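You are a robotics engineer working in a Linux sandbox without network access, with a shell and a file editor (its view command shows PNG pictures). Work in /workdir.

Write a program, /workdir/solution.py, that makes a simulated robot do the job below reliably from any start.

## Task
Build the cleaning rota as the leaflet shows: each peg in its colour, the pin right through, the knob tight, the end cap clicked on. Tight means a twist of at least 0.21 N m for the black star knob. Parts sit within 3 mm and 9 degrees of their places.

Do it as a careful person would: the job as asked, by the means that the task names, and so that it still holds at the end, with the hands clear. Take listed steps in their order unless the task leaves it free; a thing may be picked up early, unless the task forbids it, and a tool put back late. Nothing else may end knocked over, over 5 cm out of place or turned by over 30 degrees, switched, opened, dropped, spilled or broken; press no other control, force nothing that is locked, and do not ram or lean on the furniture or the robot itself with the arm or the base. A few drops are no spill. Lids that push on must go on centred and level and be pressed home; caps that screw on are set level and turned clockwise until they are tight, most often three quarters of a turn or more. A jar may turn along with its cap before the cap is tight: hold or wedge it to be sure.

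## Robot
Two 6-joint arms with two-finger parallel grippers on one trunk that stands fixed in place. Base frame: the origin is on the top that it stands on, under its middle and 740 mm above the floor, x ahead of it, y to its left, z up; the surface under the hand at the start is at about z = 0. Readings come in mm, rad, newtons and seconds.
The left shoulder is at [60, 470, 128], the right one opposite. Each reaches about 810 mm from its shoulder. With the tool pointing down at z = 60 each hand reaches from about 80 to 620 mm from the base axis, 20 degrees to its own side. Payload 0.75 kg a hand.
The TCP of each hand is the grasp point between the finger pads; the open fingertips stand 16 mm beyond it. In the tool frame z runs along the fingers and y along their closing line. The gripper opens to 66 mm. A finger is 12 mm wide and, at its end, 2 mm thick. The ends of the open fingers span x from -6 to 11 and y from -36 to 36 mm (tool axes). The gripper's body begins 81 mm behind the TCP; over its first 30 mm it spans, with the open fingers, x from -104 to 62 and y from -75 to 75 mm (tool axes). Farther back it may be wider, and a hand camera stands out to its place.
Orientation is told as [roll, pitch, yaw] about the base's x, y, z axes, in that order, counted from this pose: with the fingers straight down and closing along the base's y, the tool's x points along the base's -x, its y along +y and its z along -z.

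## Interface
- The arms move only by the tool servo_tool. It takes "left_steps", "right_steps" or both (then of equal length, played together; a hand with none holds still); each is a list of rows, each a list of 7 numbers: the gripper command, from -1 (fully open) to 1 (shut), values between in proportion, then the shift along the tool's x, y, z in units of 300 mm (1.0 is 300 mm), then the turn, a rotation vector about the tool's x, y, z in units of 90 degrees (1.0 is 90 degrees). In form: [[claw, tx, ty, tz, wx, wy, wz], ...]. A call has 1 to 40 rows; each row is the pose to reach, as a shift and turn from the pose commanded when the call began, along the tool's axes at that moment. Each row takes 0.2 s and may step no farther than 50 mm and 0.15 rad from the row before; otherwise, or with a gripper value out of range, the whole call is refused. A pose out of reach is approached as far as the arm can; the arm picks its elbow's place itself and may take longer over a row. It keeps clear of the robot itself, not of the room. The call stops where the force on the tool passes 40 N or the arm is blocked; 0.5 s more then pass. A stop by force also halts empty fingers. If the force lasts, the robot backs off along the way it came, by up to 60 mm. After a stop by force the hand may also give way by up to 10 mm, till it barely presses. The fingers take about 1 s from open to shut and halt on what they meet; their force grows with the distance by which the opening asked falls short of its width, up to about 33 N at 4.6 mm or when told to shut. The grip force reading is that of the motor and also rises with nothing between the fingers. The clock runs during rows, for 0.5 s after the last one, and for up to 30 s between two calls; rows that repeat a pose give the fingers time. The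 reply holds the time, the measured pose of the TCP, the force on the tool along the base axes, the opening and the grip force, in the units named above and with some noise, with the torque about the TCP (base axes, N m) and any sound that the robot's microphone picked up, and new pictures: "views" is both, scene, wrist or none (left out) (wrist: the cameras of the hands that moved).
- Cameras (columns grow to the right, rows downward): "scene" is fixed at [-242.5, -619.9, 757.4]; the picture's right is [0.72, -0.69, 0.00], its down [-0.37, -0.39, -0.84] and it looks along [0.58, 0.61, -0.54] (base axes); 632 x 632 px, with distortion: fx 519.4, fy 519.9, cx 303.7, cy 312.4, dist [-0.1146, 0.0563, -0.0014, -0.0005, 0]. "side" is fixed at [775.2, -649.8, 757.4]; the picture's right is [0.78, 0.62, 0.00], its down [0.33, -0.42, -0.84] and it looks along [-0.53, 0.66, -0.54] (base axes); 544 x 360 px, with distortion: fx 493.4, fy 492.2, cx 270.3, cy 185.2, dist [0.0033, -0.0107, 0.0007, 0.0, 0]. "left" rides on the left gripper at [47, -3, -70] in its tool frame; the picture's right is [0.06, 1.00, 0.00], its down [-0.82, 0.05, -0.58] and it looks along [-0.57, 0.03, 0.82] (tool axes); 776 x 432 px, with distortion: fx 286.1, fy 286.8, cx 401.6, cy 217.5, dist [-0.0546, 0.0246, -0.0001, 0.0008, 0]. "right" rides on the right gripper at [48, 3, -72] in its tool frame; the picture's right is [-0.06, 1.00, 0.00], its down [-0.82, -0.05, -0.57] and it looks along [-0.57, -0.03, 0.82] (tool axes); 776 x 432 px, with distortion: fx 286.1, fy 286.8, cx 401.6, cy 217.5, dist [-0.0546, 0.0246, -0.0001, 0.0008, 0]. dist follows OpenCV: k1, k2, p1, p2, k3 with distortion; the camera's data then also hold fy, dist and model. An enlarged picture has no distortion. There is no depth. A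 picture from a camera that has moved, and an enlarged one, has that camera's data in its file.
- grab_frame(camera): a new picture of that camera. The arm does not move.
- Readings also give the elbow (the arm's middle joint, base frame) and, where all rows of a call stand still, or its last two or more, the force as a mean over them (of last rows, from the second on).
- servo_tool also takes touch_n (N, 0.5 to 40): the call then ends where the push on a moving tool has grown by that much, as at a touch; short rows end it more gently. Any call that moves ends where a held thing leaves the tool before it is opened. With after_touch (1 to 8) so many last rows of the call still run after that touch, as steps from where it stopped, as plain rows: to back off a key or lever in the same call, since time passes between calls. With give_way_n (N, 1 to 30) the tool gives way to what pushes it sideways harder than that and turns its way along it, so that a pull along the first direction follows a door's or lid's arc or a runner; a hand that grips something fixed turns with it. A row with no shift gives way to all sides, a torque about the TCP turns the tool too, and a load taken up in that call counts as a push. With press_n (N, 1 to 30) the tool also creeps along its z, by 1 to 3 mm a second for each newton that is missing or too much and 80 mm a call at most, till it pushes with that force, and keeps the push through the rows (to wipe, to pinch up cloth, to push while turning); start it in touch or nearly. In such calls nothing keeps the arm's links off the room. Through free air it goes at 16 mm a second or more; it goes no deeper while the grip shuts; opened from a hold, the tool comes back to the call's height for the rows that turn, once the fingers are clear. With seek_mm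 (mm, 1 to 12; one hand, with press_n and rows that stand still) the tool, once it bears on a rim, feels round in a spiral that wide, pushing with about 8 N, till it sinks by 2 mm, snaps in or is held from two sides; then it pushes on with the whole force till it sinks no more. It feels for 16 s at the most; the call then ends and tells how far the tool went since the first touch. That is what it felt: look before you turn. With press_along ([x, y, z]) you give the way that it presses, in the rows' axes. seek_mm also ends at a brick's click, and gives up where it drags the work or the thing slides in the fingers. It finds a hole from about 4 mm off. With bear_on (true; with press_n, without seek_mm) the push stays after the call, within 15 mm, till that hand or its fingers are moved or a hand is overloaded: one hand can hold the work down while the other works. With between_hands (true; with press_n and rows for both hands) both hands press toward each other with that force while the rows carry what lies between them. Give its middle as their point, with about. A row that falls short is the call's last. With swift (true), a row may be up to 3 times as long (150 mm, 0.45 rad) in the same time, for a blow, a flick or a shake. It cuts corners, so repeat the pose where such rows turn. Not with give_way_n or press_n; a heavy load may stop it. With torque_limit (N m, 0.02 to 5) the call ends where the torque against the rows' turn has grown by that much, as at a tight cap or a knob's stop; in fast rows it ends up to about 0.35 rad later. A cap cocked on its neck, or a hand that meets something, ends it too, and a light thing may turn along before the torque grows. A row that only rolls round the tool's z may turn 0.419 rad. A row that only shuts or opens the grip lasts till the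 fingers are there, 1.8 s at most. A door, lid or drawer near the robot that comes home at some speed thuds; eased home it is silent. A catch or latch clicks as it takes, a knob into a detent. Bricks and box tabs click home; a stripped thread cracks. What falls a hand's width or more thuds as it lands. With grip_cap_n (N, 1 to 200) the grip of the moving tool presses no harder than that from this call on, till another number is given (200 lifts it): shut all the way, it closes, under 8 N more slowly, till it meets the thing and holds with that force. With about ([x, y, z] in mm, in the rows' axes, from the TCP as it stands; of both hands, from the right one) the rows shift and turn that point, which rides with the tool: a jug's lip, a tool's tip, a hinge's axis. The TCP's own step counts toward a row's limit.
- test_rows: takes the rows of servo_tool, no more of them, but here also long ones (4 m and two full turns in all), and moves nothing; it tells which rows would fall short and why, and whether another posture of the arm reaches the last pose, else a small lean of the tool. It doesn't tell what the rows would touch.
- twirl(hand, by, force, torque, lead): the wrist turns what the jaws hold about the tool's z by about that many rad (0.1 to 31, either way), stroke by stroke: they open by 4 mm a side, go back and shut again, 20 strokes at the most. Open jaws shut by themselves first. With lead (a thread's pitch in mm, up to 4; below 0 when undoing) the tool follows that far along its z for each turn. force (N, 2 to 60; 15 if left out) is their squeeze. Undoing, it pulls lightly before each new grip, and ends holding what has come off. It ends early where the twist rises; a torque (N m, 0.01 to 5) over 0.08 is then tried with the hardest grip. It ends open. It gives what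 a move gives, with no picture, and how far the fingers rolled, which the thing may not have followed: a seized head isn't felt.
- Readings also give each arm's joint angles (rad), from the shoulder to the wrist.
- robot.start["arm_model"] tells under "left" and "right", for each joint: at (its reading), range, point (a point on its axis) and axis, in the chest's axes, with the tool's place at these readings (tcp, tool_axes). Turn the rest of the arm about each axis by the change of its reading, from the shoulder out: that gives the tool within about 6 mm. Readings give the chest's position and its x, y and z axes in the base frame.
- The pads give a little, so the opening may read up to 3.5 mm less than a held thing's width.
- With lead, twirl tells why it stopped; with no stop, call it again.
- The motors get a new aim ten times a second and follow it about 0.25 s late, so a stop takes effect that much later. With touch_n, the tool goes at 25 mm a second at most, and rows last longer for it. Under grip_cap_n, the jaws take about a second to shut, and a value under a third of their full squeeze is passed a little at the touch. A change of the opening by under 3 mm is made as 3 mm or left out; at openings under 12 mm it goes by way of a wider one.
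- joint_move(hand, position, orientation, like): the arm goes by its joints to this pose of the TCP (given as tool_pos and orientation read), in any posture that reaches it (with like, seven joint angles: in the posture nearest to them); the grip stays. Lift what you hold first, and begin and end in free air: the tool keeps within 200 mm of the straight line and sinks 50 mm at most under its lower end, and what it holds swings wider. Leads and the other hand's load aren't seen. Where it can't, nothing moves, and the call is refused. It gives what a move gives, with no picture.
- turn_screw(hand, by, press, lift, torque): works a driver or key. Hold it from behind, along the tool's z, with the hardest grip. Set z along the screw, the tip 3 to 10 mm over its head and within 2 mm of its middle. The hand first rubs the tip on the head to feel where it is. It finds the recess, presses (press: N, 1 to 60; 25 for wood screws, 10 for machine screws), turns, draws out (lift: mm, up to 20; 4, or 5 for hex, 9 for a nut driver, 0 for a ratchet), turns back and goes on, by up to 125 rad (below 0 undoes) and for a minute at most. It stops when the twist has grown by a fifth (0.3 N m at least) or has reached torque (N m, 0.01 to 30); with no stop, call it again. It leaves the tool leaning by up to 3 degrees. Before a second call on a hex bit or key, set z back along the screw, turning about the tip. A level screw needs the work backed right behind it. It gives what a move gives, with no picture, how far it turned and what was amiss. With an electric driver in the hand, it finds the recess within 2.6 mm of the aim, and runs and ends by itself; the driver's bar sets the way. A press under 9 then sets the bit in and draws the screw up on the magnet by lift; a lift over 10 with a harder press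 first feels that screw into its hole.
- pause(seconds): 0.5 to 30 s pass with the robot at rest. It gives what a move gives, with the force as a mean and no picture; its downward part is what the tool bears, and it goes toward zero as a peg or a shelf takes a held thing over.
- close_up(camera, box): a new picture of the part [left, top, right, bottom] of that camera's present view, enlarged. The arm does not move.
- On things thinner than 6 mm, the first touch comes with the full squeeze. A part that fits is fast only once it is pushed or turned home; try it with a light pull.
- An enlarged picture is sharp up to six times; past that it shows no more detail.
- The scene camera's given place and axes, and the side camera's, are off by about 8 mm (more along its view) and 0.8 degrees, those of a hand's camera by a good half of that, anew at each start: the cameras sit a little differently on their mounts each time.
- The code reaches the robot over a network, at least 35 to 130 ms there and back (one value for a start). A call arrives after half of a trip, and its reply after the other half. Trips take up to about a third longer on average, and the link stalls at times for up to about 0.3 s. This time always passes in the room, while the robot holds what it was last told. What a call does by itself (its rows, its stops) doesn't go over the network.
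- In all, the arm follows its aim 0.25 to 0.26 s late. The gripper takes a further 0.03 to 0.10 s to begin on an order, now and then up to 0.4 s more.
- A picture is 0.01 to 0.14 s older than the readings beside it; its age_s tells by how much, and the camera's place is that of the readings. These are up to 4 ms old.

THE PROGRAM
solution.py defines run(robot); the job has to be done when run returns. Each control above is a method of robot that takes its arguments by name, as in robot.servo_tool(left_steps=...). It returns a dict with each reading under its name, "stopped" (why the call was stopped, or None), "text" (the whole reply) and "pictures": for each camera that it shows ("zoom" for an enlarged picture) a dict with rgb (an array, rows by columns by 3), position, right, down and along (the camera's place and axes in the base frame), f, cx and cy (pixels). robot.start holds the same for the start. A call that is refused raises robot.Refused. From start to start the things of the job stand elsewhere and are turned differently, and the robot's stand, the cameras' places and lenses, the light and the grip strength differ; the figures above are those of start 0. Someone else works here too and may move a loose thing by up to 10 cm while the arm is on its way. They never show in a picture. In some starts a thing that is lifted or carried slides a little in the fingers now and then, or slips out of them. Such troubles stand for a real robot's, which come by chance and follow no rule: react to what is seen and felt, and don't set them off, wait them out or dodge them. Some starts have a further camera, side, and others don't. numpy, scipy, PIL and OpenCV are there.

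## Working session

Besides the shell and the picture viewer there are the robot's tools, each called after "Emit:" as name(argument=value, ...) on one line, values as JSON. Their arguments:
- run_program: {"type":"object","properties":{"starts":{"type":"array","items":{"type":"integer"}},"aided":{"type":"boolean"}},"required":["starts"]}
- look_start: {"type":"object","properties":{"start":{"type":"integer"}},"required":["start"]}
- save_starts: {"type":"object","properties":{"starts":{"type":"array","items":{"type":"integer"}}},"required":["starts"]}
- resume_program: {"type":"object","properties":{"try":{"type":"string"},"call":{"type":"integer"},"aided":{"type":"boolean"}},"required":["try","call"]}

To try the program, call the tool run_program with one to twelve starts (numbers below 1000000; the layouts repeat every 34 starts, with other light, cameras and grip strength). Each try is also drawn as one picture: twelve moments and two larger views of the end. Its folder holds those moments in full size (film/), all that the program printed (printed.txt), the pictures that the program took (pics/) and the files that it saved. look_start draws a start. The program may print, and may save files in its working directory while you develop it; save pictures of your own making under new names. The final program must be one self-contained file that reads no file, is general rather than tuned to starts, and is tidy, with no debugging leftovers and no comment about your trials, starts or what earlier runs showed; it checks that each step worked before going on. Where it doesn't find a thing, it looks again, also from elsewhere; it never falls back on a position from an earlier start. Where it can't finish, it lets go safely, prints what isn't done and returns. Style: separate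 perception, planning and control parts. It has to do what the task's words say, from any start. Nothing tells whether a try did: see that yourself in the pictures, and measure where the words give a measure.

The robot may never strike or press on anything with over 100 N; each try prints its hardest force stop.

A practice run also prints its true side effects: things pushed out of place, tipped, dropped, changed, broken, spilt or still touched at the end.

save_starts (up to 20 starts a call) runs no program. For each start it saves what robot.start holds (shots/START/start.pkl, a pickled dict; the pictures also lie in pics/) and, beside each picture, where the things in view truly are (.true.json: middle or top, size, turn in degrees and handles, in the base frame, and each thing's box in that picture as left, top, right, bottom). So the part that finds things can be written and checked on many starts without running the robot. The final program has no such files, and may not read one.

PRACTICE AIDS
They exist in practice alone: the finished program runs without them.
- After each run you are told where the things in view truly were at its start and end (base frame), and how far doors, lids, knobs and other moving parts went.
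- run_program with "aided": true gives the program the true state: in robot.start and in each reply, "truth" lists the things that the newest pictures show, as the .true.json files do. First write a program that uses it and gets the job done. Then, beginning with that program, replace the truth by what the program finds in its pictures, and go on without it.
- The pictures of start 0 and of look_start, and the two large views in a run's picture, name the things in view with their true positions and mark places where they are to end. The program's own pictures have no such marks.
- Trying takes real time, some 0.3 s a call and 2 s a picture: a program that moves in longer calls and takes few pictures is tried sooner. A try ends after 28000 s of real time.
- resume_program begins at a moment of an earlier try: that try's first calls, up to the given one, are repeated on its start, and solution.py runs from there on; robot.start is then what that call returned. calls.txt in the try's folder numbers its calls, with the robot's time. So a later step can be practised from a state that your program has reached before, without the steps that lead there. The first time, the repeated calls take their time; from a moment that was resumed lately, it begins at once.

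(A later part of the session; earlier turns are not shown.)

```bash
cd /workdir && cat src/50_scene.py src/60_plan.py
```

```text
class Scene:
    """What is known of the things on the table."""

    def __init__(self, parts, shoulders):
        self.board, self.parts = Part("board", BOARD, play=(1.5, 1.5, 0.7, 0.1, 0.1, 1)), parts
        self.named = {thing.name: thing for thing in [self.board, *parts]}
        self.holders = [Part("rack", RACK), Part("stand", STAND), Part("block", BLOCK)]
        self.trunk = [Thing(Shape([lathed([(48, 0), (48, 70)]), lathed([(32, 0), (32, 900)])]))]
        self.trunk += [Thing(Shape([lathed([(108, 0), (108, 25)], None, at)])) for at in shoulders]
        self.clutter = []
        self.forget()

    def forget(self):
        """Drops what was known of everything but the board and what is built on it."""
        self.fixed, self.bare, self.tidy = self.trunk[:], np.zeros(Votes.SIZE[:2]), np.ones(Votes.SIZE[:2])
        for thing in self.holders + self.parts:
            if not thing.built:
                thing.place = None

    def things(self, *left_out):
        return [thing for thing in [self.board, *self.holders, *self.parts, *self.fixed]
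                if thing.place is not None and thing not in left_out]

    def obstacles(self, *left_out):
        return self.things(*left_out) + self.clutter

    def goal(self, part, host="board"):
        """The built place of a part, reckoned from the board or from another part."""
        return self.named[host].place @ pose(np.subtract(part.goal, self.named[host].goal))

    def lane(self, part, height):
        """The pose that a part has to have at some height above its built place."""
        if part.shape is PIN:
            return self.pin_lane(part, height)
        # A pointer that is let go snug against the post does not droop.
        snug = 1.4 * unit(LOCK) * (part.shape is POINTER and height < 3)
        return self.goal(part, part.host) @ pose(height * UP + snug)

    def pin_lane(self, pin, height):
        """The pin leans with a drooping pointer, which would otherwise clamp it, and on its way
        down it draws the holes of the pointer, the disc and the socket into line."""
        socket, disc, pointer = (inverse(self.board.place) @ self.named[name].place @ pose(LOCK + 4 * UP)
                                 for name in pin.guides)
        bearing = np.interp(height, [8, 14, 23, 30], [heading(hole[:3, 3]) for hole in (socket, disc, disc, pointer)])
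        lean, z = np.clip(pointer[2, 1] - 0.12, 0, LEAN[0]), pin.goal[2] + height
        radius = length(pointer[:2, 3]) + lean * (z - pointer[2, 3])
        return self.board.place @ pose(rot(2, bearing) @ [radius, 0, z], rot(0, lean))

    def is_home(self, part, place):
        """Whether a part at this place sits in or on what takes it."""
        off = inverse(self.goal(part, part.host)) @ place
        *aside, above = apply(off, part.shape.middle) - part.shape.middle
        return (np.hypot(*aside) < 3 + 4 * part.captive and -3 < above < 3 + part.drop * part.captive
                and off[2, 2] > 0.95 and (not part.yaws or abs(off[0, 0]) > 0.95))

    def move(self, thing, place):
        for part in self.parts:
            if part.built and thing.name in ("board", part.host):
                part.place = place @ inverse(thing.place) @ part.place
        thing.place = place

    def track(self, thing, views, least=0.25, screens=(), close_up=None):
        """Corrects the place of a thing from new views, unless it is hidden in them.
        Returns False if they show that it is not there."""
        screens = [*screens, *neighbours(thing, self.things(thing))]
        if thing.built or thing is self.board:
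            spread, frame, wider = np.array(thing.play), thing.place, 3
        else:
            turn = 3 if thing.yaws or abs(thing.place[2, 2]) < 0.9 else 0
            spread, frame, wider = np.array([2, 2, 0.2, 0, 0, turn]), None, [3, 3, 1, 0, 0, 3]
        near, far = (Fit(thing.shape, thing.place, views, spread * scale, frame, screens).search().refine()
                     for scale in (1, wider))
        fit = far if far.score > near.score + 0.08 and far.seen > 0.5 * near.seen else near
        TRACE("  track", thing.name, "FAR" * (fit is far), fit, fit.twist * fit.spread * [1, 1, 1, 57, 57, 57])  # DEV
        if fit.seen > 0.05 and fit.score > least:
            self.move(thing, (fit.refine(close_up) if close_up else fit).place)
            if close_up: TRACE("   zoom", fit, fit.twist * fit.spread * [1, 1, 1, 57, 57, 57])  # DEV
            return True
        return fit.seen < 0.1

    def confirm(self, part, views):
        """Whether the views show a part in its built place."""
        return self.track(part, views, 0.15 if part.captive else 0.25) and self.is_home(part, part.place)

    def review(self, views):
        """Follows the built parts, and takes back those that have not stayed in their places. Returns these."""
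        astray = [part for part in self.parts
                  if part.built and not self.confirm(part, views) and not (part.captive and part.done)]
        for part in astray:
            part.built = part.done = False
        return astray

    def grounds(self, part, others):
        """Maps of the height of what a part may rest on, each with how likely that is."""
        table, tops = self.bare.copy(), np.full_like(self.bare, np.nan)
        for thing in others:
            if thing.shape in (BOARD, DISC, RACK):
                corners = apply(thing.place, thing.shape.solids[0].corners)
                tops[Votes.footprint([corners])] = corners[:, 2].max()
        table[tops > 0] = np.nan
        return [(table, 1.0), (tops, 0.7)] if part in self.parts else [(table, 1.0)]

    def seats(self, part):
        """The places that holders and the board have for a part."""
        seats = [holder.place @ pose(seat) for holder in self.holders
                 if holder.place is not None and holder.name == part.holder for seat in SEATS[holder.name]]
        return seats + [self.goal(part)] if part.handled else seats

    def sightings(self, part, votes, others):
        """Fits of the part at its likeliest places."""
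        top, guesses, fits = part.shape.solids[-1], [], []
        for (ground, odds), posture in itertools.product(self.grounds(part, others), part.postures):
            vacant = [guess for guess in votes.guesses(part.shape, posture, ground)
                      if is_vacant(Thing(part.shape, guess[1]), others)]
            guesses += [(odds * merit * 0.85 ** rank, odds, place) for rank, (merit, place) in enumerate(vacant)]
        guesses.sort(key=lambda guess: -guess[0])
        guesses = [guess[1:] for guess in guesses[:8] if guess[0] > 0.45 * guesses[0][0]]
        guesses += [(1.25, place) for place in self.seats(part)
                    if not part.is_peg or votes.read(votes.share(top.paint), apply(place, top.corners.mean(0))) > 0.1]
        if part.place is not None:
            guesses.append((1.0, part.place))
        for odds, place in guesses:
            fit = Fit(part.shape, place, votes.views, [2.5, 2.5, 0.4, 0, 0, 250 / part.shape.radius],
                      screens=neighbours(Thing(part.shape, place), others)).search(200).refine()
            middle = apply(fit.place, part.shape.middle)
            if 0.3 < place[2, 2] < 0.95 and clearance(set(others) - set(self.fixed), apply(place, top.corners)).min() > 6:
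                odds /= 2       # it would lean on nothing
            fit.score *= odds * min(votes.read(self.tidy, middle) / 0.85, 1) * 0.6 ** part.doubts(middle)
            fits.append(fit)
        return fits

    def find(self, parts, votes, least):
        """Gives each place to the part that matches it best."""
        fits = [(part, fit) for part in parts for fit in self.sightings(part, votes, self.things())]
        self.fits = fits  # DEV
        for part, fit in sorted(fits, key=lambda pair: -pair[1].score):
            home = part.handled and self.is_home(part, fit.place)
            if part.place is None and fit.score > least and (home or is_vacant(fit, self.things())):
                part.place, part.built = fit.place, home
                part.score = fit.score  # DEV

    def find_board(self, votes):
        fits = [fit for fit in self.sightings(self.board, votes, self.fixed) if fit.score > 0.3]
        if not fits:
            raise Setback("the board is not to be seen")
        self.move(self.board, max(fits, key=lambda fit: fit.score).place)

    def take_stock(self, votes):
        """Finds all that is not built yet, and whatever else stands on the table."""
        rack, stand, block = self.holders
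        loose = [part for part in self.parts if not part.built]
        self.forget()
        self.find([rack] + [part for part in loose if part.shape is DISC], votes, 0.3)
        self.map_leaflets(votes)
        stand.shape = STAND_WITH_PLATE
        self.find([stand], votes, 0.25)
        stand.shape = STAND
        self.find([block], votes, 0.3)
        self.bare[ndimage.binary_dilation(self.covered(votes, 36), iterations=2)] = np.nan
        self.tidy = ndimage.uniform_filter(1.0 * ((votes.share("table")[..., 0] > 0.15) | self.footprints(6)), 25)
        self.find([part for part in loose if part.shape is not DISC], votes, 0.2)
        self.map_clutter(votes)
        plate = self.named["plate"]
        if plate in loose and plate.place is not None and plate.place[0, 1] < 0:
            plate.place = plate.place @ pose(rotation=rot(2, np.pi))

    def footprints(self, margin):
        covered = Votes.footprint([apply(thing.place, thing.shape.corners) for thing in self.things()])
        return ndimage.binary_dilation(covered, np.ones((3, 3)), int(margin / Votes.CELL[0]))

    def covered(self, votes, width):
        """Where unknown things of at least this width hide the table."""
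        cells = int(width / Votes.CELL[0])
        return ndimage.binary_opening((votes.heights() > 0) & ~self.footprints(6), np.ones((cells, cells)))

    def map_leaflets(self, votes):
        """Whatever covers the table broadly up to its far edge is taken as a sheet leaning away."""
        broad = self.covered(votes, 51)
        spots = votes.spots(0)
        far = spots[:, 0, 0] < 660
        behind = np.cumprod(broad[far][::-1], 0)[::-1]
        patches, count = ndimage.label(behind * ~behind[spots[far, 0, 0] < 430].any(0))
        for patch in range(1, count + 1):
            foot = rim_of(spots[far][patches == patch], 2)
            self.fixed.append(Thing(Shape([Solid(np.vstack([foot, foot + [173, 0, 300]]))])))
        self.bare[Votes.footprint([thing.shape.corners for thing in self.fixed])] = np.nan

    def map_clutter(self, votes):
        heights, spots = votes.heights(), votes.spots(0)
        patches = ndimage.label(ndimage.binary_opening((heights > 6) & ~self.footprints(6), np.ones((3, 3))))[0]
        strange = np.isin(patches, patches[~self.footprints(21)]) & (patches > 0) & (spots[..., 0] > 0)
        tiles = (patches * 1e4 + spots[..., :2] // 120 @ [100, 1])[strange]
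        self.clutter = [Thing(Shape([prism(rim_of(spots[strange][tiles == tile], 2),
                                           np.percentile(heights[strange][tiles == tile], 80))]))
                        for tile in np.unique(tiles)]


def rim_of(spots, margin):
    """A coarse convex outline round some spots on the table."""
    grown = (spots[:, None] + oblong(-margin, margin, -margin, margin, 0)).reshape(-1, 3)
    rim = cv2.approxPolyDP(cv2.convexHull(grown[:, :2].astype(np.float32)), 1.5, True)[:, 0]
    return np.c_[rim, np.zeros(len(rim))]


def is_vacant(thing, others):
    return clearance(others, apply(thing.place, thing.shape.solids[-1].corners.mean(0)), 5.0) > 2.5


def neighbours(thing, others):
    return [other for other in others
            if length(other.middle - thing.middle) < other.shape.radius + thing.shape.radius + 85]


def track_load(load, view, close_up=None):
    """Corrects where a held thing sits in the tool's frame. Returns False if it has clearly slid."""
    def fit(spread):
        return Fit(load.shape, view.tool @ load.place, [view], spread, view.tool @ pose(PAD), lenient=True)

    steady = fit([0.7, 0.3, 0.6, 0.5, 1.2, 0.5]).refine()
    slid = fit([3, 0.3, 3, 0.5, 8, 4 if load.shape is DISC else 0.5]).search().refine()
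    best = slid if slid.score > steady.score + 0.1 + 0.005 * slid.twist @ slid.twist else steady
    TRACE("  held", steady, steady.twist * steady.spread * [1, 1, 1, 57, 57, 57], "SLID" if best is slid else "or", slid, slid.twist * slid.spread * [1, 1, 1, 57, 57, 57])  # DEV
    if close_up: TRACE("   zoom", copy.copy(best).refine(close_up), (copy.copy(best).refine(close_up).twist - best.twist) * best.spread * [1, 1, 1, 57, 57, 57])  # DEV
    load.place = inverse(view.tool) @ (best.refine(close_up) if close_up else best).place
    return best is steady

LEAN = [0.045]  # DEV

# ======================================================================================
# Planning
# ======================================================================================

@functools.cache
def gripper_balls():
    """Balls that cover the shut gripper: x, y, z, radius, and the side that they open to."""
    balls = [(-55, 0, -112, 24, 0), (-84, 0, -108, 26, 0), (47, 0, -76, 19, 0), (33, 0, -92, 18, 0)]
    balls += [(x, y, -88, 17, 0) for x in (-21, -4, 12) for y in np.linspace(-66, 66, 9)]
    for piece, spacing in zip(finger_pieces(0), [3, 6, 9, 10, 10, 10] * 2):
        balls += [(*point, (spacing - 3) / 3, np.sign(point[1])) for point in Solid(piece).skin(spacing)]
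    return np.array(balls)


class Body:
    """An arm with its fingers at some opening, and what it holds, among obstacles."""

    def __init__(self, hand, opening, obstacles, load=None):
        self.hand, self.obstacles, balls = hand, obstacles, gripper_balls()
        self.centres = balls[:, :3] + np.outer(balls[:, 4], [0, opening / 2, 0])
        self.radii = balls[:, 3]
        if load is not None:
            skin = apply(load.place, load.shape.skin)
            self.centres, self.radii = np.vstack([self.centres, skin]), np.r_[self.radii, np.zeros(len(skin))]

    def reaches(self, angles):
        chain = self.hand.chain
        return (((angles > chain.low + 0.08) & (angles < chain.high - 0.08)).all(-1)
                & (abs(angles[..., 3]) < 2.0) & (angles[..., 4] > 0.3) & (chain.stretch(angles) < 0.99))

    def gap(self, angles, limit=20.0):
        """For each set of joint angles, the least gap to any obstacle, and the least to the table."""
        chain = self.hand.chain
        elbow, wrist, _, _ = chain.skeleton(angles + self.hand.offset)
        tool = self.hand.tool(angles)
        links = [np.linspace(*ends, 6, axis=1) for ends in (((chain.shoulder + elbow) / 2, elbow), (elbow, wrist),
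                                                            (wrist, tool[:, :3, 3] - 135 * tool[:, :3, 2]))]
        centres = np.hstack([self.centres @ tool[:, :3, :3].transpose(0, 2, 1) + tool[:, None, :3, 3], *links])
        radii = np.r_[self.radii, np.full(18, 40)]
        gaps = [(clearance(self.obstacles, centres[:, some], limit + radii[some].max()) - radii[some]).min(1)
                for some in (radii < 5, radii >= 5)]
        return np.minimum(*gaps), (centres[..., 2] - radii).min(1)

    def strain(self, angles):
        """How awkward each posture is."""
        return (0.1 * (angles[..., 3] / 1.2) ** 2 + 0.1 * (angles[..., 5] / 2.2) ** 4 + 0.03 / angles[..., 4] ** 2
                + 0.3 * ((self.hand.chain.stretch(angles) - 0.9).clip(0) / 0.07) ** 2)

    def rate(self, tools, rise, floor=0.0):
        """The cost of working at each pose and coming to it from above; infinite where that fails."""
        costs, angles = np.full(tools.shape[:-2], np.inf), self.hand.solve(tools)
        raised = self.hand.solve(shifted(tools, rise * UP))
        lean = angle_of(-tools[..., 2, 2])
        slant = angle_of(tools[..., 2, :3] @ unit(self.hand.mount[:3, 3] - PAD))
        able = self.reaches(angles) & self.reaches(raised) & (abs(raised - angles) < 1).all(-1) & (lean < 1.1)
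        lowest = (tools[able][:, 2, :3] @ self.centres.T + tools[able][:, 2, 3:] - self.radii).min(1)
        able[able] = lowest > floor + 0.2
        if able.any():
            gap = self.gap(angles[able], 12.0)[0]
            costs[able] = (self.strain(angles[able]) + 0.5 * lean[able] ** 2 + 2 * (slant[able] - 0.7).clip(0) ** 2
                           + np.where(gap > 0.3, 3 / (1 + gap.clip(0)) ** 1.5, np.inf))
        return costs

    def ladder(self, angles):
        """Postures that lead from this one upward, and then inward to a tucked one."""
        chain, rungs = self.hand.chain, [angles]
        tool = chain.forward(angles)
        inward = unit((chain.shoulder - tool[:3, 3]) * [1, 1, 0]) * (chain.stretch(angles) > 0.6)
        for rise, retreat in ((25, 0), (60, 0), (100, 25), (160, 70)):
            rung = chain.solve(shifted(tool, rise * UP + retreat * inward))
            if self.reaches(rung) and abs(rung - rungs[-1]).max() < 1:
                rungs.append(rung)
        return rungs + [np.r_[angles[0], -0.25, 1.8, 0, 1.6, angles[5]]]

    def route(self, start, goal):
        """The cheapest joint waypoints from one posture to another, or None if all are blocked."""
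        def cost(a, b, pace):
            far = length(np.subtract(*self.hand.chain.forward([a, b])[:, :3, 3])) + 60 * length(b - a)
            gap = np.minimum(*self.gap(np.linspace(a, b, int(far / pace) + 3)[1:], 30.0))
            return far * (1 + 0.03 * ((30 - gap).clip(0) ** 2).mean()) + 1e6 * (gap.min() < pace - 16)

        if not np.isfinite(goal).all():
            return None
        ups, downs = self.ladder(start), self.ladder(goal)
        climbs = [np.cumsum([0] + [cost(a, b, 14) for a, b in zip(rungs, rungs[1:])]) for rungs in (ups, downs)]
        best, route = 1e6, None
        for i, j in sorted(np.ndindex(len(ups), len(downs)), key=sum):
            total = climbs[0][i] + climbs[1][j]
            if total < best and (total := total + cost(ups[i], downs[j], 20)) < best:
                best, route = total, ups[1:i + 1] + downs[j::-1]
        return route


PITCHES = [0] + [sign * angle for angle in (15, 28, 37, 45, 53, 70, 87, 105, 120, 130, 137, 143) for sign in (1, -1)]
FINGER_ROOM = 9.0


@dataclasses.dataclass
class Transfer:
    """One arm takes a part with a grip and brings it to a rest, or else to its place on the board."""
    hand: HandModel
    grip: np.ndarray
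    opening: float
    rest: np.ndarray
    cost: float


def grips_of(part, step, backs):
    """Poses of the tool in the part's frame, and by how much each is drawn back from the full depth.
    Those in a column differ only by the part's symmetry."""
    pitch, back = np.array([(np.radians(angle), back) for angle in PITCHES for back in backs
                            if abs(angle) <= part.pitch]).T
    spots = part.hold + np.outer(5 * (abs(np.cos(pitch)) + abs(np.sin(pitch))), UP)
    turns = rot(2, np.radians(part.yaws or np.arange(0, 360, step)))[:, None] @ TOOL_DOWN @ rot(1, pitch)
    grips = pose(spots - turns @ PAD - back[:, None] * turns[..., 2], turns)
    return (grips.reshape(1, -1, 4, 4), np.tile(back, len(grips))) if part.yaws else (grips, back)


def levelled(part, place):
    """The same place of a round part, spun so that its x axis is level."""
    if part.yaws or abs(place[2, 2]) > 0.98:
        return place
    across = unit(np.cross(UP, place[:3, 2]))
    return pose(place[:3, 3], np.c_[across, np.cross(place[:3, 2], across), place[:3, 2]])


def free_spots(radius, hands, obstacles):
    """Roomy spots on the table: one near each arm, and some that both can reach."""
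    spots = np.mgrid[40:480:15, -200:620:15, 12:13].reshape(3, -1).T.astype(float)
    room = clearance(obstacles, spots, 90.0)
    far = [abs(length((spots - hand.chain.shoulder)[:, :2]) - 380) for hand in hands]
    chosen = []
    for reach in (*far, *[np.max(far, 0)] * 4):
        merit = room - 0.5 * (reach - 120).clip(0) - 1e3 * (room < radius + 5)
        for spot in chosen:
            merit -= 1e3 * (length(spots - spot) < 70)
        if merit.max() > -200:
            chosen.append(spots[merit.argmax()] * [1, 1, 0])
    return chosen


def rests(part, hands, obstacles):
    """Free places on the table where a part can be put down to be taken anew."""
    postures = [posture for tilt, posture in zip(part.tilts, part.postures) if tilt == 0 or 80 < tilt <= part.pitch - 45]
    return [pose(spot, rot(2, yaw)) @ posture
            for spot in free_spots(part.shape.radius, hands, obstacles) for posture in postures
            for yaw in np.radians(np.arange(0, 360, 360 if posture[2, 2] > 0.9 and not part.yaws else 30))]


def rests_as_held(load, hands, obstacles):
    """Places on the table where a load can be let go from a hand that points straight down."""
    posture = pose(rotation=TOOL_DOWN) @ load.place
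    lowest = min(apply(posture, load.shape.corners)[:, 2].min(), -FINGER_END[2] - 1)
    return [pose(spot - lowest * UP) @ posture for spot in free_spots(load.shape.radius, hands, obstacles)]


def cheapest_transfer(part, goal, hands, obstacles, room, step, backs):
    """The first move of the cheapest way to bring a part to its goal, by way of two rests at most."""
    grips, back = grips_of(part, step, backs)
    bodies = [Body(hand, part.width + room, obstacles) for hand in hands]

    def rate(place, rise=45, floor=0.0, every=round(15 / step)):
        return np.array([body.rate(levelled(part, place) @ grips[::every], rise, floor) for body in bodies]) + 0.2 * back

    taking = rate(part.place, floor=min(apply(part.place, part.shape.corners)[:, 2].min(), 1.5), every=1)
    taking += 0.2 * part.setbacks * np.random.default_rng(part.setbacks).random(taking.shape)
    fitting = rate(shifted(goal, part.drop * UP), part.entry - part.drop + 25).min(1)
    if part.is_peg or part.shape is PIN:
        # Seen from straight behind, the head hides how the stem points.
        slant = angle_of(grips[0, :, 2, :3] @ unit(hands[0].mount[:3, 3] - PAD))
        fitting += 0.5 * np.exp(-(slant / 0.22) ** 2)
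    ways = [(fitting, None)]
    if (taking.min(1) + fitting).min() > 1.3:
        places = rests(part, hands, obstacles)
        resting = np.array([rate(place).min(1) for place in places]).reshape(-1, *fitting.shape)
        onward = 1 + (resting + fitting).min((1, 2))
        further = 1 + ((resting[:, None] + resting).min((2, 3)) + onward).min(1, initial=np.inf)
        ways += [(cost + rest, place) for cost, rest, place in zip(resting, np.minimum(onward, further), places)]
    costs = np.array([taking + cost[:, None] for cost, _ in ways])
    way, hand, *grip = np.unravel_index(costs.argmin(), costs.shape)
    return Transfer(hands[hand], inverse(part.place) @ levelled(part, part.place) @ grips[tuple(grip)],
                    part.width + room, ways[way][1], costs.min())


def plan_transfer(part, goal, hands, obstacles):
    """Tries roomy, deep grips first, and tight or shallow ones only for a part that is hard to get at."""
    transfer = cheapest_transfer(part, goal, hands, obstacles, FINGER_ROOM, 15, [0])
    if transfer.cost > 5:
        cramped = cheapest_transfer(part, goal, hands, obstacles, 6.0, 7.5, [0, 1.5, 3])
        transfer = cramped if cramped.cost + 0.5 < transfer.cost else transfer
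    return transfer if np.isfinite(transfer.cost) else None


def handiest(part, held, places, hand, obstacles, drop, rise):
    """Of some places for a held part, and their equals by its symmetry, the one that suits the arm best."""
    spins = pose(rotation=rot(2, np.radians(np.arange(0, 360, 360 if part.yaws else 7.5))))
    places = (np.reshape(places, (-1, 1, 4, 4)) @ spins).reshape(-1, 4, 4)
    body = Body(hand, part.width + FINGER_ROOM, obstacles)
    costs = body.rate(shifted(places, (drop + 2) * UP) @ inverse(held), rise - drop)
    return places[costs.argmin()] if np.isfinite(costs).any() else None


def above(hand, spot, roll):
    """The posture with the tool pointing straight down at a spot, and its last joint at an angle."""
    return np.r_[hand.solve(pose(spot, TOOL_DOWN))[:5], roll]


# Postures from which the hands' cameras cover the table with much overlap: bearing from the shoulder,
# distance, lean outward, lean sideways and roll of the tool (degrees and mm).
STATIONS = {
    "left": [(30, 250, 0, 0, 70), (45, 200, -15, 0, 0), (25, 360, 5, 0, 0), (15, 380, 15, 15, -70),
             (0, 300, -10, -15, 0), (-15, 390, 15, 0, 0), (-20, 240, 0, 0, -80), (-50, 200, -20, 0, 0),
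             (-40, 400, 0, -15, 80), (-45, 500, 25, 0, 0), (-55, 340, -10, 15, 0), (-60, 470, 15, 0, 0),
             (-65, 430, 0, 0, -70), (-85, 300, -15, 0, 0), (-80, 420, 0, 0, 70)],
    "right": [(20, 380, 15, 0, 0), (30, 260, 0, 0, 70), (45, 220, -15, 0, 0), (42, 480, 25, 0, 0),
              (45, 400, 0, 15, -70), (55, 360, -10, -15, 0), (65, 430, 0, 0, 70), (80, 300, -15, 0, 0),
              (81, 400, 0, 0, -70)]}
PARKED = np.array([0, -0.3, 1.75, 0, 1.7, 0])
ROLL_REACH = 2.8
GIVE_UP = 2


def station(chain, bearing, distance, *turns):
    bearing, lean, sideways, roll = np.radians([bearing, *turns])
    return chain.solve(pose(chain.shoulder * [1, 1, 0] + rot(2, bearing) @ [distance, 0, 255],
                            rot(2, bearing) @ rot(1, -lean) @ rot(0, sideways) @ rot(2, roll) @ TOOL_DOWN))
```

```bash
cd /workdir && cat src/70_arm.py dev/trace.py dev/xlib.py dev/resume.py dev/ev.py
```

```text
# ======================================================================================
# Control: one arm
# ======================================================================================

class Arm:
    """Drives one arm. Each joint trails its aim by a band of friction; the arm keeps track of
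    where in that band each joint stands (slack) and aims past the goal accordingly."""

    WIDE = 66.0

    def __init__(self, robot, side):
        self.robot, self.side, self.sounds = robot, side, ""
        self.chain = Chain(robot.start["arm_model"][side], robot.start["chest position"])
        self.note(robot.start)
        picture = robot.start["pictures"][side]
        axes = Rotation.from_matrix(np.c_[picture["right"], picture["down"], picture["along"]])
        camera = pose(picture["position"], axes.as_matrix())
        self.hand = HandModel(self.chain, inverse(self.chain.forward(self.angles)) @ camera)
        self.aim, self.slack, self.asked_opening = self.angles, np.zeros(6), self.WIDE

    def note(self, reply):
        self.reply = reply  # DEV
        self.opening, self.push = reply[self.side + "_width"], reply[self.side + "_ft_force"][2]
        self.sounds += str(reply.get("heard") or "")
        self.angles = self.chain.read(*(reply[f"{self.side}_{key}"]
                                        for key in ("joint angles", "tool_pos", "orientation")))

    @property
    def tool(self):
        return self.hand.tool(self.angles)

    def band(self, angles):
        by_load = np.array([0, 1.4, 1.3, 0, 1.15, 0]) * abs(self.chain.load(angles))
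        return 1e-3 * (np.array([2.2, 2, 1.85, 2.5, 2.9, 2.3]) + by_load)

    def rows(self, aims):
        steps = inverse(self.chain.forward(self.aim)) @ self.chain.forward(np.array(aims))
        claw = np.full(len(aims), 1 - 2 * min(self.asked_opening / self.WIDE, 1))
        return np.c_[claw, steps[:, :3, 3] / 300, vector_of(steps[:, :3, :3]) / (np.pi / 2)].round(7).tolist()

    def play(self, aims, **options):
        """Sends the arm through these joint aims, one to a row. Returns whether a torque limit ended it."""
        if not np.isfinite(aims).all():
            raise Setback("the pose is out of reach")
        for first in range(0, len(aims), 20):
            batch = aims[first:first + 20]
            try:
                reply = self.robot.servo_tool(**{self.side + "_steps": self.rows(batch)}, **options)
            except self.robot.Refused as refusal:
                raise Setback(refusal) from refusal
            self.note(reply)
            if stop := reply["stopped"]:
                TRACE("STOP", stop)  # DEV
                self.aim, self.slack = self.angles, np.zeros(6)
                if "torque_limit" in options and "torque" in stop:
                    return True
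                raise Setback(stop)
            for aim in batch:
                self.aim, self.slack = aim, np.clip(self.slack + (aim - self.aim) / self.band(aim), -1, 1)
        return False

    def look(self):
        reply = self.robot.servo_tool(**{self.side + "_steps": self.rows([self.aim])}, views="wrist")
        self.note(reply)
        return View(reply["pictures"][self.side], self.hand, self.angles, self.opening)

    def close_up(self, view, point):
        """An enlarged view of what the latest view shows round a point."""
        half = view.size // 6
        middle = view.project(point).clip(half, view.size - half).astype(int)
        left, top, right, bottom = box = np.r_[middle - half, middle + half].tolist()
        picture = self.robot.close_up(camera=self.side, box=box)["pictures"]["zoom"]
        enlarged = View(picture, self.hand, self.angles, self.opening)
        enlarged.exposure = enlarged.rgb.mean() / view.rgb[top:bottom, left:right].mean()
        return enlarged

    def set_fingers(self, opening):
        self.asked_opening = opening
        self.play([self.aim] * 2)

    def ease(self):
        """Stops pressing on whatever the hand touches."""
        self.play([self.angles] * 2)
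        self.slack = np.zeros(6)

    def roll(self, angle, **options):
        """Turns the last joint alone."""
        return self.play(self.aim + np.outer(np.linspace(0.05, 1, 20), [0, 0, 0, 0, 0, angle]), **options)

    def travel(self, route):
        """Follows straight lines between joint waypoints through free air, easing in and out."""
        if not np.isfinite(route).all():
            raise Setback("the pose is out of reach")
        path = [self.angles]
        for goal in route:
            tools = self.chain.forward(np.linspace(path[-1], goal, 11))
            steps = inverse(tools[:-1]) @ tools[1:]
            count = 10 * max(length(steps[:, :3, 3]).max() / 36, length(vector_of(steps[:, :3, :3])).max() / 0.105)
            path += list(np.linspace(path[-1], goal, int(count) + 2)[1:])
        path = [(2 * path[0] + path[1]) / 3, *path[1:-1], (path[-2] + 3 * path[-1]) / 4, path[-1], path[-1]]
        last, slack, aims = self.angles, self.slack, []
        for angles in path:
            moves = abs(angles - last) > 1e-3
            slack, last = np.where(moves, np.sign(angles - last), slack), np.where(moves, angles, last)
            aims.append(last + slack * self.band(last))
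        self.play(aims)
        self.aim = self.angles + self.slack * self.band(self.angles)

    def slide(self, shift, point=PAD, step=12.0):
        """Moves a point of the tool along a straight line, without a command to turn."""
        count = int(length(shift) / step) + 1
        angles, slack, goals = self.angles, self.slack, [self.chain.forward(self.aim)]
        for _ in range(count):
            band, jacobian = self.band(angles), self.chain.jacobian(angles, point)
            per_mm, order = np.linalg.inv(jacobian)[:, :3], np.zeros(3)
            for _ in range(40):
                pull = slack * band + per_mm @ order
                moved = pull - np.clip(pull, -band, band)
                order += 0.7 * (self.hand.as_read(shift) / count - jacobian[:3] @ moved)
            angles, slack = angles + moved, (pull - moved) / band
            goals.append(shifted(goals[-1], order))
        # The motors ignore a change of aim of about a millimetre, so a small one goes by a detour.
        detour = [shifted(goals[0], -1.4 * unit(order))] if length(order) < 1.4 and count == 1 else []
        self.play(self.chain.solve(np.array(detour + goals[1:] + goals[-1:])))

    def approach(self, point, target):
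        """Slides a point of the tool slowly to a target. A sideways miss as small as the arm's own
        scatter is corrected only in part. Returns what is left to go."""
        miss = target - apply(self.tool, point)
        share = 1 - 0.2 / (0.2 + length(miss[:2]) ** 2)
        self.slide(miss * [share, share, 1], point, 4)
        return target - apply(self.tool, point)

import pickle as _pk, time as _tm, traceback as _tb, os as _os, resource as _rs
from PIL import Image as _Im
TAG = ['']
_T = open('trace.txt', 'w'); _N = [0]; _ST = {}; _FITS = []
def _draw(fit, v, size=256):
    m = apply(fit.place, fit.shape.middle); c = v.project(m); r = min(330, max(20, 1.5*fit.shape.radius*v.focal[0]/max(v.depth(m), 30))); k = size/2/r
    c = np.clip(c, [r*.5, r*.5], v.size-r*.5)
    im = cv2.warpAffine(v.rgb, np.array([[k, 0, size/2-k*c[0]], [0, k, size/2-k*c[1]]]), (size, size), flags=cv2.INTER_CUBIC)
    for p in v.project(Outline(fit.shape, fit.place, v, fit.screens).points): cv2.circle(im, tuple(int(a) for a in np.rint((p-c)*k+size/2)), 0 if k < 1.5 else 1, (255, 0, 255), -1)
    return im
def _fmt(a):
    if isinstance(a, Fit):
        _N[0] += 1
        if a.views:
            im = _draw(a, a.views[-1]); cv2.putText(im, '%d %.2f' % (_N[0], a.score), (3, 14), 0, 0.5, (0, 255, 255)); _FITS.append((_N[0], cv2.imencode('.jpg', im)[1], a.guess, a.place, [getattr(v, 'call', 0) for v in a.views]))
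        return '#%d s%.2f v%.2f' % (_N[0], a.score, a.seen)
    if isinstance(a, (float, np.floating)): return '%.1f' % a
    if isinstance(a, np.ndarray): return '['+' '.join('%.1f' % x for x in a.ravel()).replace('-0.0', '0').replace(' 0.0', ' 0')+']'
    return str(a)
def TRACE(*a): _T.write('%d %s\n' % (len(LOG.log)-1, ' '.join(map(_fmt, a)))); _T.flush()
def _plain(th): return [s.corners for s in th.shape.solids], th.place
def STATE(b):
    sc = b.scene
    _ST[len(LOG.log)-1] = _pk.loads(_pk.dumps(dict(call=len(LOG.log)-1, arm=b.arms.index(b.arm),
        arms=[dict(aim=a.aim, slack=a.slack, asked_opening=a.asked_opening) for a in b.arms],
        load=b.load and (b.held.name, b.load.place), hands=[(h.errors, getattr(h, 'table', None)) for h in b.hands],
        parts={p.name: {k: v for k, v in vars(p).items() if k in ('place', 'score', 'built', 'done', 'handled', 'refuted', 'setbacks')} for p in sc.parts+sc.holders+[sc.board]},
        fixed=[_plain(t) for t in sc.fixed], clutter=[_plain(t) for t in sc.clutter])))
    _ST['maps'] = sc.bare, sc.tidy
    return 't%.0f cpu%.0f' % (b.arm.reply['t'], _tm.process_time())
def RESUME(b):
    if _RES is None: return False
    S, maps = _RES['state'], _RES['maps']; sc = b.scene
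    for a, d, (e, t) in zip(b.arms, S['arms'], S['hands']): a.note(LOG.now); vars(a).update(d); a.hand.adjust(e); a.hand.table = t
    b.arm = b.arms[S['arm']]
    for p in sc.parts+sc.holders+[sc.board]: vars(p).update(S['parts'][p.name])
    sc.fixed, sc.clutter = ([Thing(Shape([Solid(c) for c in cs]), pl) for cs, pl in S[k]] for k in ('fixed', 'clutter'))
    if S.get('load'): b.held = sc.named[S['load'][0]]; b.load = Thing(b.held.shape, S['load'][1])
    b.calibrated = True; b.surveys = 1
    if not _RES.get('survey'):
        def skip():
            del b.survey, b.free_hand
            if b.held: b.insert(b.held)
        b.survey = skip; b.free_hand = lambda: None
    sc.bare, sc.tidy = (m.astype(float) for m in maps)
    return True
_B = []; _bi = Builder.__init__
def _binit(s, *a): _bi(s, *a); _B.append(s)
Builder.__init__ = _binit
_vi = View.__init__
def _vinit(s, *a): _vi(s, *a); s.call = len(LOG.log)-1
View.__init__ = _vinit
class _Log:
    def __init__(s, robot):
        s._r = robot; s.now = s.start = robot.start; s.Refused = robot.Refused
        if _RES: s.start = _RES['start']
        s.log = [('start', {}, s._strip(s.start), '')]
    def _strip(s, r):
        d = {k: v for k, v in r.items() if k != 'pictures'}
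        d['pictures'] = {c: {k: v for k, v in p.items() if k != 'rgb'} for c, p in r.get('pictures', {}).items()}
        d['wall'] = _tm.time(); d['cpu'] = _tm.process_time()
        return d
    def __getattr__(s, name):
        f = getattr(s._r, name)
        def g(**kw):
            if _B: STATE(_B[0])
            r = f(**kw); s.log.append((name, kw, s._strip(r), TAG[0]))
            for k in r:
                if 'sound' in k or 'hear' in k: TRACE('SOUND', r[k])
            return r
        return g
_run = run
def run(robot):
    global LOG, _RES
    _RES = None
    if robot.start['t'] > 1:
        import base64, zlib
        _RES = _pk.loads(zlib.decompress(base64.b64decode(_RESUME[min(_RESUME, key=lambda k: length(np.subtract(k, [*robot.start["left_tool_pos"], *robot.start["right_tool_pos"], robot.start["t"]])))])))
    LOG = _Log(robot)
    try: _run(LOG)
    except Exception: print(_tb.format_exc()[-400:]); TRACE('CRASH', _tb.format_exc())
    finally:
        TRACE('END cpu %.0f mem %d' % (_tm.process_time(), _rs.getrusage(0).ru_maxrss/1024))
        _pk.dump(LOG.log, open('log.pkl', 'wb')); _ST['maps'] = [m.astype(np.float16) for m in _ST['maps']]; _pk.dump(_ST, open('state.pkl', 'wb')); _pk.dump(_FITS, open('fits.pkl', 'wb'))

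def truth(name):
    for t in LOG.log[-1][2].get('truth', []):
        if name in t['name']: return '%s %d %d %d y%d t%d' % (name, *t['centre'], t['yaw'], t['tilt'])
    return name + ' -'
def extra(r): return ' / '.join(l for l in r['text'].split('\n') if not l.startswith(('left_', 'right_', 'chest', 't:', 'left joints')))[:400]
def force(arm): return np.array(arm.reply[arm.side + '_ft_force'])
def begin(robot):
    b = Builder(robot); RESUME(b); return b, b.arm
import sys,pickle,zlib,base64
R={}
for a in sys.argv[1:]:
    run,call,*s=a.split(':');call=int(call)
    S=pickle.load(open(f'/workdir/runs/{run}/state.pkl','rb'));maps=S.pop('maps');L=pickle.load(open(f'/workdir/runs/{run}/log.pkl','rb'));r=L[call][2]
    R[(*r['left_tool_pos'],*r['right_tool_pos'],r['t'])]=base64.b64encode(zlib.compress(pickle.dumps(dict(state=S[call],maps=maps,start=L[0][2],survey=bool(s)))))
    print(a,[l.strip() for l in open(f'/workdir/runs/{run}/calls.txt') if l[0].isdigit() and abs(float(l.split()[1])-r['t'])<.06])
open('/workdir/dev/res.py','w').write('_RESUME = %r\n'%R)
import sys,pickle,re,numpy as np
def short(n):
    w=n.split();return w[0] if 'room' in n else w[-1]
for run in sys.argv[1:]:
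    L=pickle.load(open(f'/workdir/runs/{run}/log.pkl','rb'));T={}
    for l in open(f'/workdir/runs/{run}/trace.txt'):
        m=re.match(r'(\d+) ([A-Z].*)',l)
        if m: T.setdefault(int(m[1]),[]).append(m[2])
    last={};cur='';print('==',run,end='');prev=''
    for n,(name,kw,r,tag) in enumerate(L):
        o=[]
        for t in r.get('truth',[]):
            k=short(t['name']);v=np.r_[t['centre'],t['yaw'],t['tilt']]
            if k in last and k!=cur:
                d=v-last[k][1];d[3]=(d[3]+180)%360-180
                if abs(d[:3]).max()>(2.5 if k in('disc','board') else 5) or (k in('disc','board') and abs(d[3])>1.5): o.append('%s(%d) %s'%(k,n-last[k][0],' '.join('%d'%x for x in d)))
                elif k in('disc','board'): last[k]=(n,last[k][1]);continue
            last[k]=(n,v)
        if o:
            h='right' if 'right_steps' in kw else 'left'
            print('\n   %d [%s z%.0f w%.0f]'%(n,h[0],r[h+'_tool_pos'][2],r[h+'_width']),'; '.join(o),end='');prev='e'
        for s in T.get(n,[]):
            w=s.split()
            if w[0] in('SETBACK','STOP','SOUND','CRASH','END') or 'UNCONF' in s:
                print('\n%d %s'%(n,s[:75]),end='');prev='e'
                if w[0]=='SETBACK': cur=''
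            elif w[0]!='SURVEY':
                cur=w[0].lower();w=[x for x in w if x!='PEG'];print(('\n' if prev!='p' else ' | ')+'%d %s %s%.0f%s'%(n,cur,w[1][0].upper(),float(w[2]),'>'*('relay' in s)),end='');prev='p'
    print()
```

```bash
cd /workdir/dev && python3 ev.py 020_start7 020_start12 020_start2 020_start0 && python3 resume.py 020_start12:233 020_start2:243 020_start0:234
```

```text
== 020_start7
0 variant L0 | 50 spacer L0 | 107 disc L0 | 140 pointer L15 | 172 pin R-87> | 193 pin L53 | 223 white R87> | 240 white R53 | 260 green R0> | 280 green L0 | 302 red R-15
   314 [r z64 w19] disc(1) 0 0 0 2 0
332 blue L45 | 354 black L-15 | 374 yellow L0 | 395 orange L-15 | 416 purple L-15
427 SETBACK purple peg the disc is not where it was
   428 [l z156 w20] purple(1) 0 1 63 0 0
   429 [l z49 w20] purple(1) -164 -281 -108 -24 1
496 purple L-15
507 SETBACK purple peg the disc is not where it was
   508 [l z157 w20] purple(1) 0 -1 67 0 1
   509 [l z53 w20] purple(1) -167 -281 -106 -24 0
   511 [l z46 w20] purple(1) 1 -2 -6 0 -1
   512 [l z41 w20] purple(1) 0 2 -6 0 1
576 black L0
588 SETBACK black peg the disc is not where it was
   589 [l z157 w20] black(1) 1 -1 66 0 2
   590 [l z55 w20] black(1) -36 -182 -103 -31 -2
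   592 [l z47 w20] black(1) 1 3 -7 1 -1
656 blue L15
   665 [l z95 w20] orange(1) 3 10 7 -165 90; yellow(1) -85 0 -9 143 28
   666 [l z96 w20] yellow(1) -26 34 -21 13 62
668 SETBACK blue peg the disc is not where it was
   669 [l z155 w20] blue(1) -1 -1 64 -1 0
   670 [l z55 w20] blue(1) -38 -219 -101 -60 0
   672 [l z46 w20] blue(1) 1 2 -8 0 -1
737 blue L0
749 SETBACK blue peg the disc is not where it was
   750 [l z157 w20] blue(1) 0 0 66 0 0
   751 [l z56 w20] blue(1) -109 -242 -101 -104 0
819 white L-0
830 SETBACK white peg the disc is not where it was
   831 [l z155 w20] white(1) 1 -1 66 1 2
   832 [l z54 w20] white(1) 30 -130 -101 -47 -1
   834 [l z47 w20] white(1) 5 0 -7 1 0
898 white L0
910 SETBACK white peg the disc is not where it was
   911 [l z156 w20] white(1) -2 0 64 0 0
   912 [l z57 w20] white(1) 32 -131 -100 -45 -1
   914 [l z48 w20] white(1) 3 -1 -8 0 0
979 red L0
   987 [l z93 w20] disc(1) 1 1 0 -4 0
990 SETBACK red peg the disc is not where it was
   991 [l z158 w20] red(1) -1 0 69 0 1
   992 [l z60 w20] red(1) 4 -128 -98 22 -1
   994 [l z46 w20] red(1) -3 0 -14 0 0
1059 red L0
1070 SETBACK red peg the disc is not where it was
   1071 [l z157 w20] red(1) 0 0 67 0 0
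   1072 [l z56 w20] red(1) 3 -126 -100 36 -1
   1074 [l z46 w20] red(1) -2 -2 -9 1 0
1138 orange L-0
1146 SETBACK orange peg the fingers missed it
1206 orange L0
1218 SETBACK orange peg the disc is not where it was
   1219 [l z156 w20] orange(1) -1 0 65 -1 1
   1220 [l z54 w20] orange(1) -51 -149 -103 16 -3
   1222 [l z47 w20] orange(1) 0 -3 -7 1 -1
   1225 [l z38 w30] orange(1) 55 3 -14 30 3
1287 black L0
1298 SETBACK black peg the disc is not where it was
   1299 [l z157 w20] black(1) -1 0 65 0 0
   1300 [l z55 w20] black(1) 116 -93 -102 37 0
1365 yellow L53
1378 SETBACK yellow peg the disc is not where it was
   1379 [l z149 w20] yellow(1) 1 -1 67 0 2
   1380 [l z59 w20] yellow(1) 150 150 -90 97 -2
   1381 [l z53 w20] yellow(1) -1 0 -6 0 0
   1383 [l z40 w20] yellow(1) 0 1 -13 -1 1
1447 yellow L0
1461 SETBACK yellow peg the disc is not where it was
   1462 [l z156 w20] yellow(1) 1 0 67 0 2
   1463 [l z58 w20] yellow(1) 148 149 -97 22 -3
   1465 [l z45 w20] yellow(1) 1 1 -13 -1 0
1529 green L-15
1541 SETBACK green peg the disc is not where it was
   1542 [l z158 w20] green(1) -1 -1 66 1 1
   1543 [l z56 w20] green(1) -11 -306 -102 -92 0
   1546 [l z49 w20] green(1) 4 3 -7 1 -1
1610 green L-15
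1623 SETBACK green peg the disc is not where it was
   1624 [l z157 w20] green(1) -1 -1 63 0 0
   1625 [l z60 w20] green(1) -12 -304 -96 -99 0
   1626 [l z54 w20] green(1) 0 1 -7 0 0
1635 END cpu 306 mem 524
== 020_start12
0 variant L0 | 51 spacer R0> | 71 spacer L0
112 SETBACK spacer it is not in its place
164 disc L0 | 195 pointer L15 | 223 pin R53
   283 [r z94 w15] disc(1) 1 1 0 -2 0
   317 [r z115 w15] disc(1) 0 0 0 -2 0
319 SETBACK pin it does not go in
   320 [r z155 w15] pin(1) -1 -1 8 0 0
   321 [r z56 w15] pin(1) -283 -6 -74 -59 84
   322 [r z33 w15] pin(1) 1 1 -23 0 0
   324 [r z20 w15] pin(1) 0 1 -12 0 1
388 pin L53
   421 [l z127 w15] pointer(1) 0 3 17 -6 -4
   422 [l z149 w15] pointer(1) 0 -1 -16 3 3
439 white R87> | 459 white L53
489 SETBACK white peg it is not in its place
548 white L105> | 568 white L53
580 SETBACK white peg the disc is not where it was
   581 [l z151 w20] white(1) 1 -2 70 0 2
   582 [l z96 w20] white(1) -277 43 -58 91 10
   583 [l z56 w20] white(1) -59 7 -39 21 -12
   585 [l z44 w20] white(1) 1 -1 -11 0 -1
649 red L-28
   668 [l z73 w20] disc(1) -1 0 1 6 4
   669 [l z62 w30] disc(1) -1 0 -1 -6 -4
679 blue L-28
695 SETBACK blue peg the disc is not where it was
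   696 [l z155 w20] blue(1) 0 1 70 -1 2
   697 [l z55 w20] blue(1) -311 -326 -103 -51 -1
   698 [l z51 w20] blue(1) -7 -3 -4 -1 0
767 red R137>
776 SETBACK red peg the fingers missed it
835 red L-0
   853 [l z72 w20] disc(1) 1 0 1 3 4
865 SETBACK red peg it is not in its place
925 orange L-28
936 SETBACK orange peg the disc is not where it was
   937 [l z156 w20] orange(1) 1 -2 63 0 0
   938 [l z119 w20] orange(1) -115 -181 -39 -97 6
   939 [l z56 w20] orange(1) -25 -25 -63 -16 -6
   941 [l z48 w20] orange(1) 0 -3 -8 0 -1
1006 orange L-15
   1025 [l z69 w20] disc(1) 0 0 0 3 0
   1027 [l z108 w30] disc(1) 0 1 -1 -3 -4
1037 SETBACK orange peg it is not in its place
1096 black L0
   1123 [l z57 w30] red(1) 0 -9 0 -1 3; orange(1) -7 -13 5 -30 83
   1124 [l z104 w30] orange(1) -215 -52 -38 0 3
   1125 [l z105 w30] orange(1) -38 -11 -1 2 0
1134 SETBACK black peg it is not in its place
1194 black L53
1207 SETBACK black peg the disc is not where it was
   1208 [l z151 w20] black(1) 1 -2 66 0 2
   1209 [l z114 w20] black(1) -264 55 -40 -94 1
   1210 [l z55 w20] black(1) -13 21 -58 -12 -2
   1212 [l z43 w20] black(1) 0 3 -12 1 0
1276 yellow L-15
   1304 [l z73 w20] disc(1) 0 -1 1 -2 4; red(1) 60 -1 -3 17 -3
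   1305 [l z67 w30] red(1) -94 -9 2 -13 2
   1306 [l z111 w30] red(1) -137 -25 -37 -21 1
   1307 [l z112 w30] red(1) -13 3 0 -180 0
1316 SETBACK yellow peg it is not in its place
1375 yellow L105>
1378 SETBACK yellow peg it is not where it was
1438 purple L-15 | 1460 green R0> | 1479 green L0
   1497 [l z72 w20] disc(1) 0 0 0 2 0; purple(1) -26 0 7 4 86
1500 blue L-15
1509 SETBACK blue peg there is no free way
   1510 [l z64 w20] blue(1) 75 16 -15 40 0
   1512 [l z48 w20] blue(1) 0 1 -15 -1 -1
1577 purple L87>
   1583 [l z79 w25] disc(1) 0 0 0 -2 0
   1584 [l z78 w24] disc(1) 0 0 0 -2 0
1585 STOP stopped in row 5 (left hand): the force on the tool passed its limit a
1585 SETBACK purple peg stopped in row 5 (left hand): the force on the tool pass
1644 purple L53
1646 SETBACK purple peg it is not where it was
1649 END cpu 317 mem 653
== 020_start2
0 variant L0 | 51 spacer R28 | 94 disc L0 | 144 pointer L0
146 SETBACK pointer it is not where it was
206 pointer L-15 | 234 pin R53
   286 [r z130 w14] disc(1) 0 -1 0 -2 0
   298 [r z130 w14] pointer(1) -6 -1 0 13 -2
   317 [r z131 w14] pointer(1) -1 0 19 3 -10
   318 [r z146 w14] pointer(1) 0 0 -19 2 10
331 SETBACK pin it does not go in
   333 [r z125 w14] pin(1) -103 -16 -23 117 65
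   334 [r z53 w14] pin(1) -99 -63 -67 107 18
   335 [r z47 w14] pin(1) 0 0 -6 0 1
   337 [r z34 w14] pin(1) 2 -4 -13 1 -1
   338 [r z28 w14] pin(1) -2 1 -7 -1 0
403 pin R53
   452 [r z139 w14] disc(1) 0 0 0 -2 0
   464 [r z129 w14] pointer(1) 1 -1 18 -2 -10
   465 [r z152 w14] pointer(1) 0 1 -18 -2 10
   476 [r z128 w14] disc(1) 0 0 0 -2 0
512 SETBACK pin it does not go in
   513 [r z157 w14] pin(1) 1 1 6 -1 0
   514 [r z126 w14] pin(1) -103 -16 -23 79 65
   515 [r z53 w14] pin(1) -102 -67 -69 89 19
   518 [r z32 w14] pin(1) 0 -1 -15 -2 0
583 pin R53
   621 [r z136 w14] pointer(1) 1 -1 20 -3 -4
   622 [r z151 w14] pointer(1) -1 1 -21 3 5
   646 [r z130 w14] disc(1) 0 0 0 -2 0; pointer(1) -1 -1 19 2 -10
   647 [r z152 w14] pointer(1) -1 0 -19 2 9
685 SETBACK pin it does not go in
   687 [r z125 w14] pin(1) -103 -17 -23 73 64
   688 [r z53 w14] pin(1) -103 -65 -67 175 20
   689 [r z47 w14] pin(1) -1 0 -6 0 0
   691 [r z32 w14] pin(1) 4 -1 -15 -4 0
698 END cpu 115 mem 385
== 020_start0
0 variant L0 | 49 spacer L0
51 SETBACK spacer it is not where it was
104 spacer L0 | 136 disc L0 | 166 pointer L15 | 205 pin R-87> | 224 pin L53 | 264 white L0
   299 [l z77 w30] disc(1) 0 1 0 4 0
310 green L-15
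   328 [l z80 w30] disc(1) 1 -1 0 -6 0; pin(1) 0 6 0 11 3
338 red L0 | 365 blue L0 | 384 black L0
   401 [l z78 w30] disc(1) -1 0 0 5 0; red(1) 88 38 -18 -85 19; blue(1) 17 6 7 5 83; white(1) 154 195 -22 46 98; pin(1) 0 -7 0 17 0
401 SOUND thud
   402 [l z123 w30] red(1) 17 32 -13 -88 71; white(1) 604 -27 -734 34 12
402 SOUND thud
   403 [l z123 w30] white(1) 168 -448 -11 88 -26
   404 [l z170 w66] white(1) 28 -8 -4 -176 6
412 SETBACK black peg it is not in its place
473 white L0
482 SETBACK white peg the fingers missed it
542 SETBACK white peg the fingers cannot get at it
602 red L87> | 620 red L53
647 SETBACK red peg it is not in its place
708 red L137>
716 SETBACK red peg the fingers missed it
777 orange L0
   800 [l z67 w17] disc(1) 0 -1 1 -9 3; red(1) 3 9 -2 -6 -3; green(1) -5 9 3 -11 6; black(1) 7 1 -5 -14 0; pointer(1) -1 8 0 -19 -1; pin(1) 0 8 1 -8 -4
   803 [l z74 w17] board(1) -2 3 0 -2 0; disc(1) -2 4 0 -2 1; red(1) -2 7 1 -2 -2; green(1) -2 6 3 -3 4
805 SETBACK orange peg it has slipped in the fingers
   806 [l z156 w16] disc(1) -1 0 -1 2 -4; orange(1) 0 1 76 0 0
   807 [l z39 w16] orange(1) -45 -370 -116 22 -1
   809 [l z29 w16] orange(1) 3 3 -10 -2 3
   812 [l z22 w27] orange(1) -2 0 -13 3 -4
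874 orange L-87> | 892 orange L53
   906 [l z76 w19] disc(1) 2 1 0 6 0; red(1) 4 -5 -7 9 -20; green(1) 3 -7 0 1 -1; black(1) 52 125 -16 5 19
   907 [l z76 w19] black(1) -36 8 -20 -176 -27
   919 [l z73 w29] blue(1) -2 -6 -1 0 0
921 purple L0
   939 [l z77 w30] disc(1) 0 -1 0 -7 0; red(1) 3 6 1 -19 5; orange(1) -27 8 -3 128 66; green(1) -10 1 10 -41 36; blue(1) 9 1 1 18 1
   940 [l z122 w30] orange(1) -58 142 -37 -5 1; green(1) -90 0 -40 -69 54; blue(1) 1 10 0 179 -1
   941 [l z122 w30] orange(1) -10 26 0 -180 0
950 CRASH Traceback (most recent call last):
950 END cpu 189 mem 570
020_start12:233 ['233 477.2 s servo_tool']
020_start2:243 ['243 502.9 s servo_tool']
020_start0:234 ['234 464.9 s servo_tool']
```

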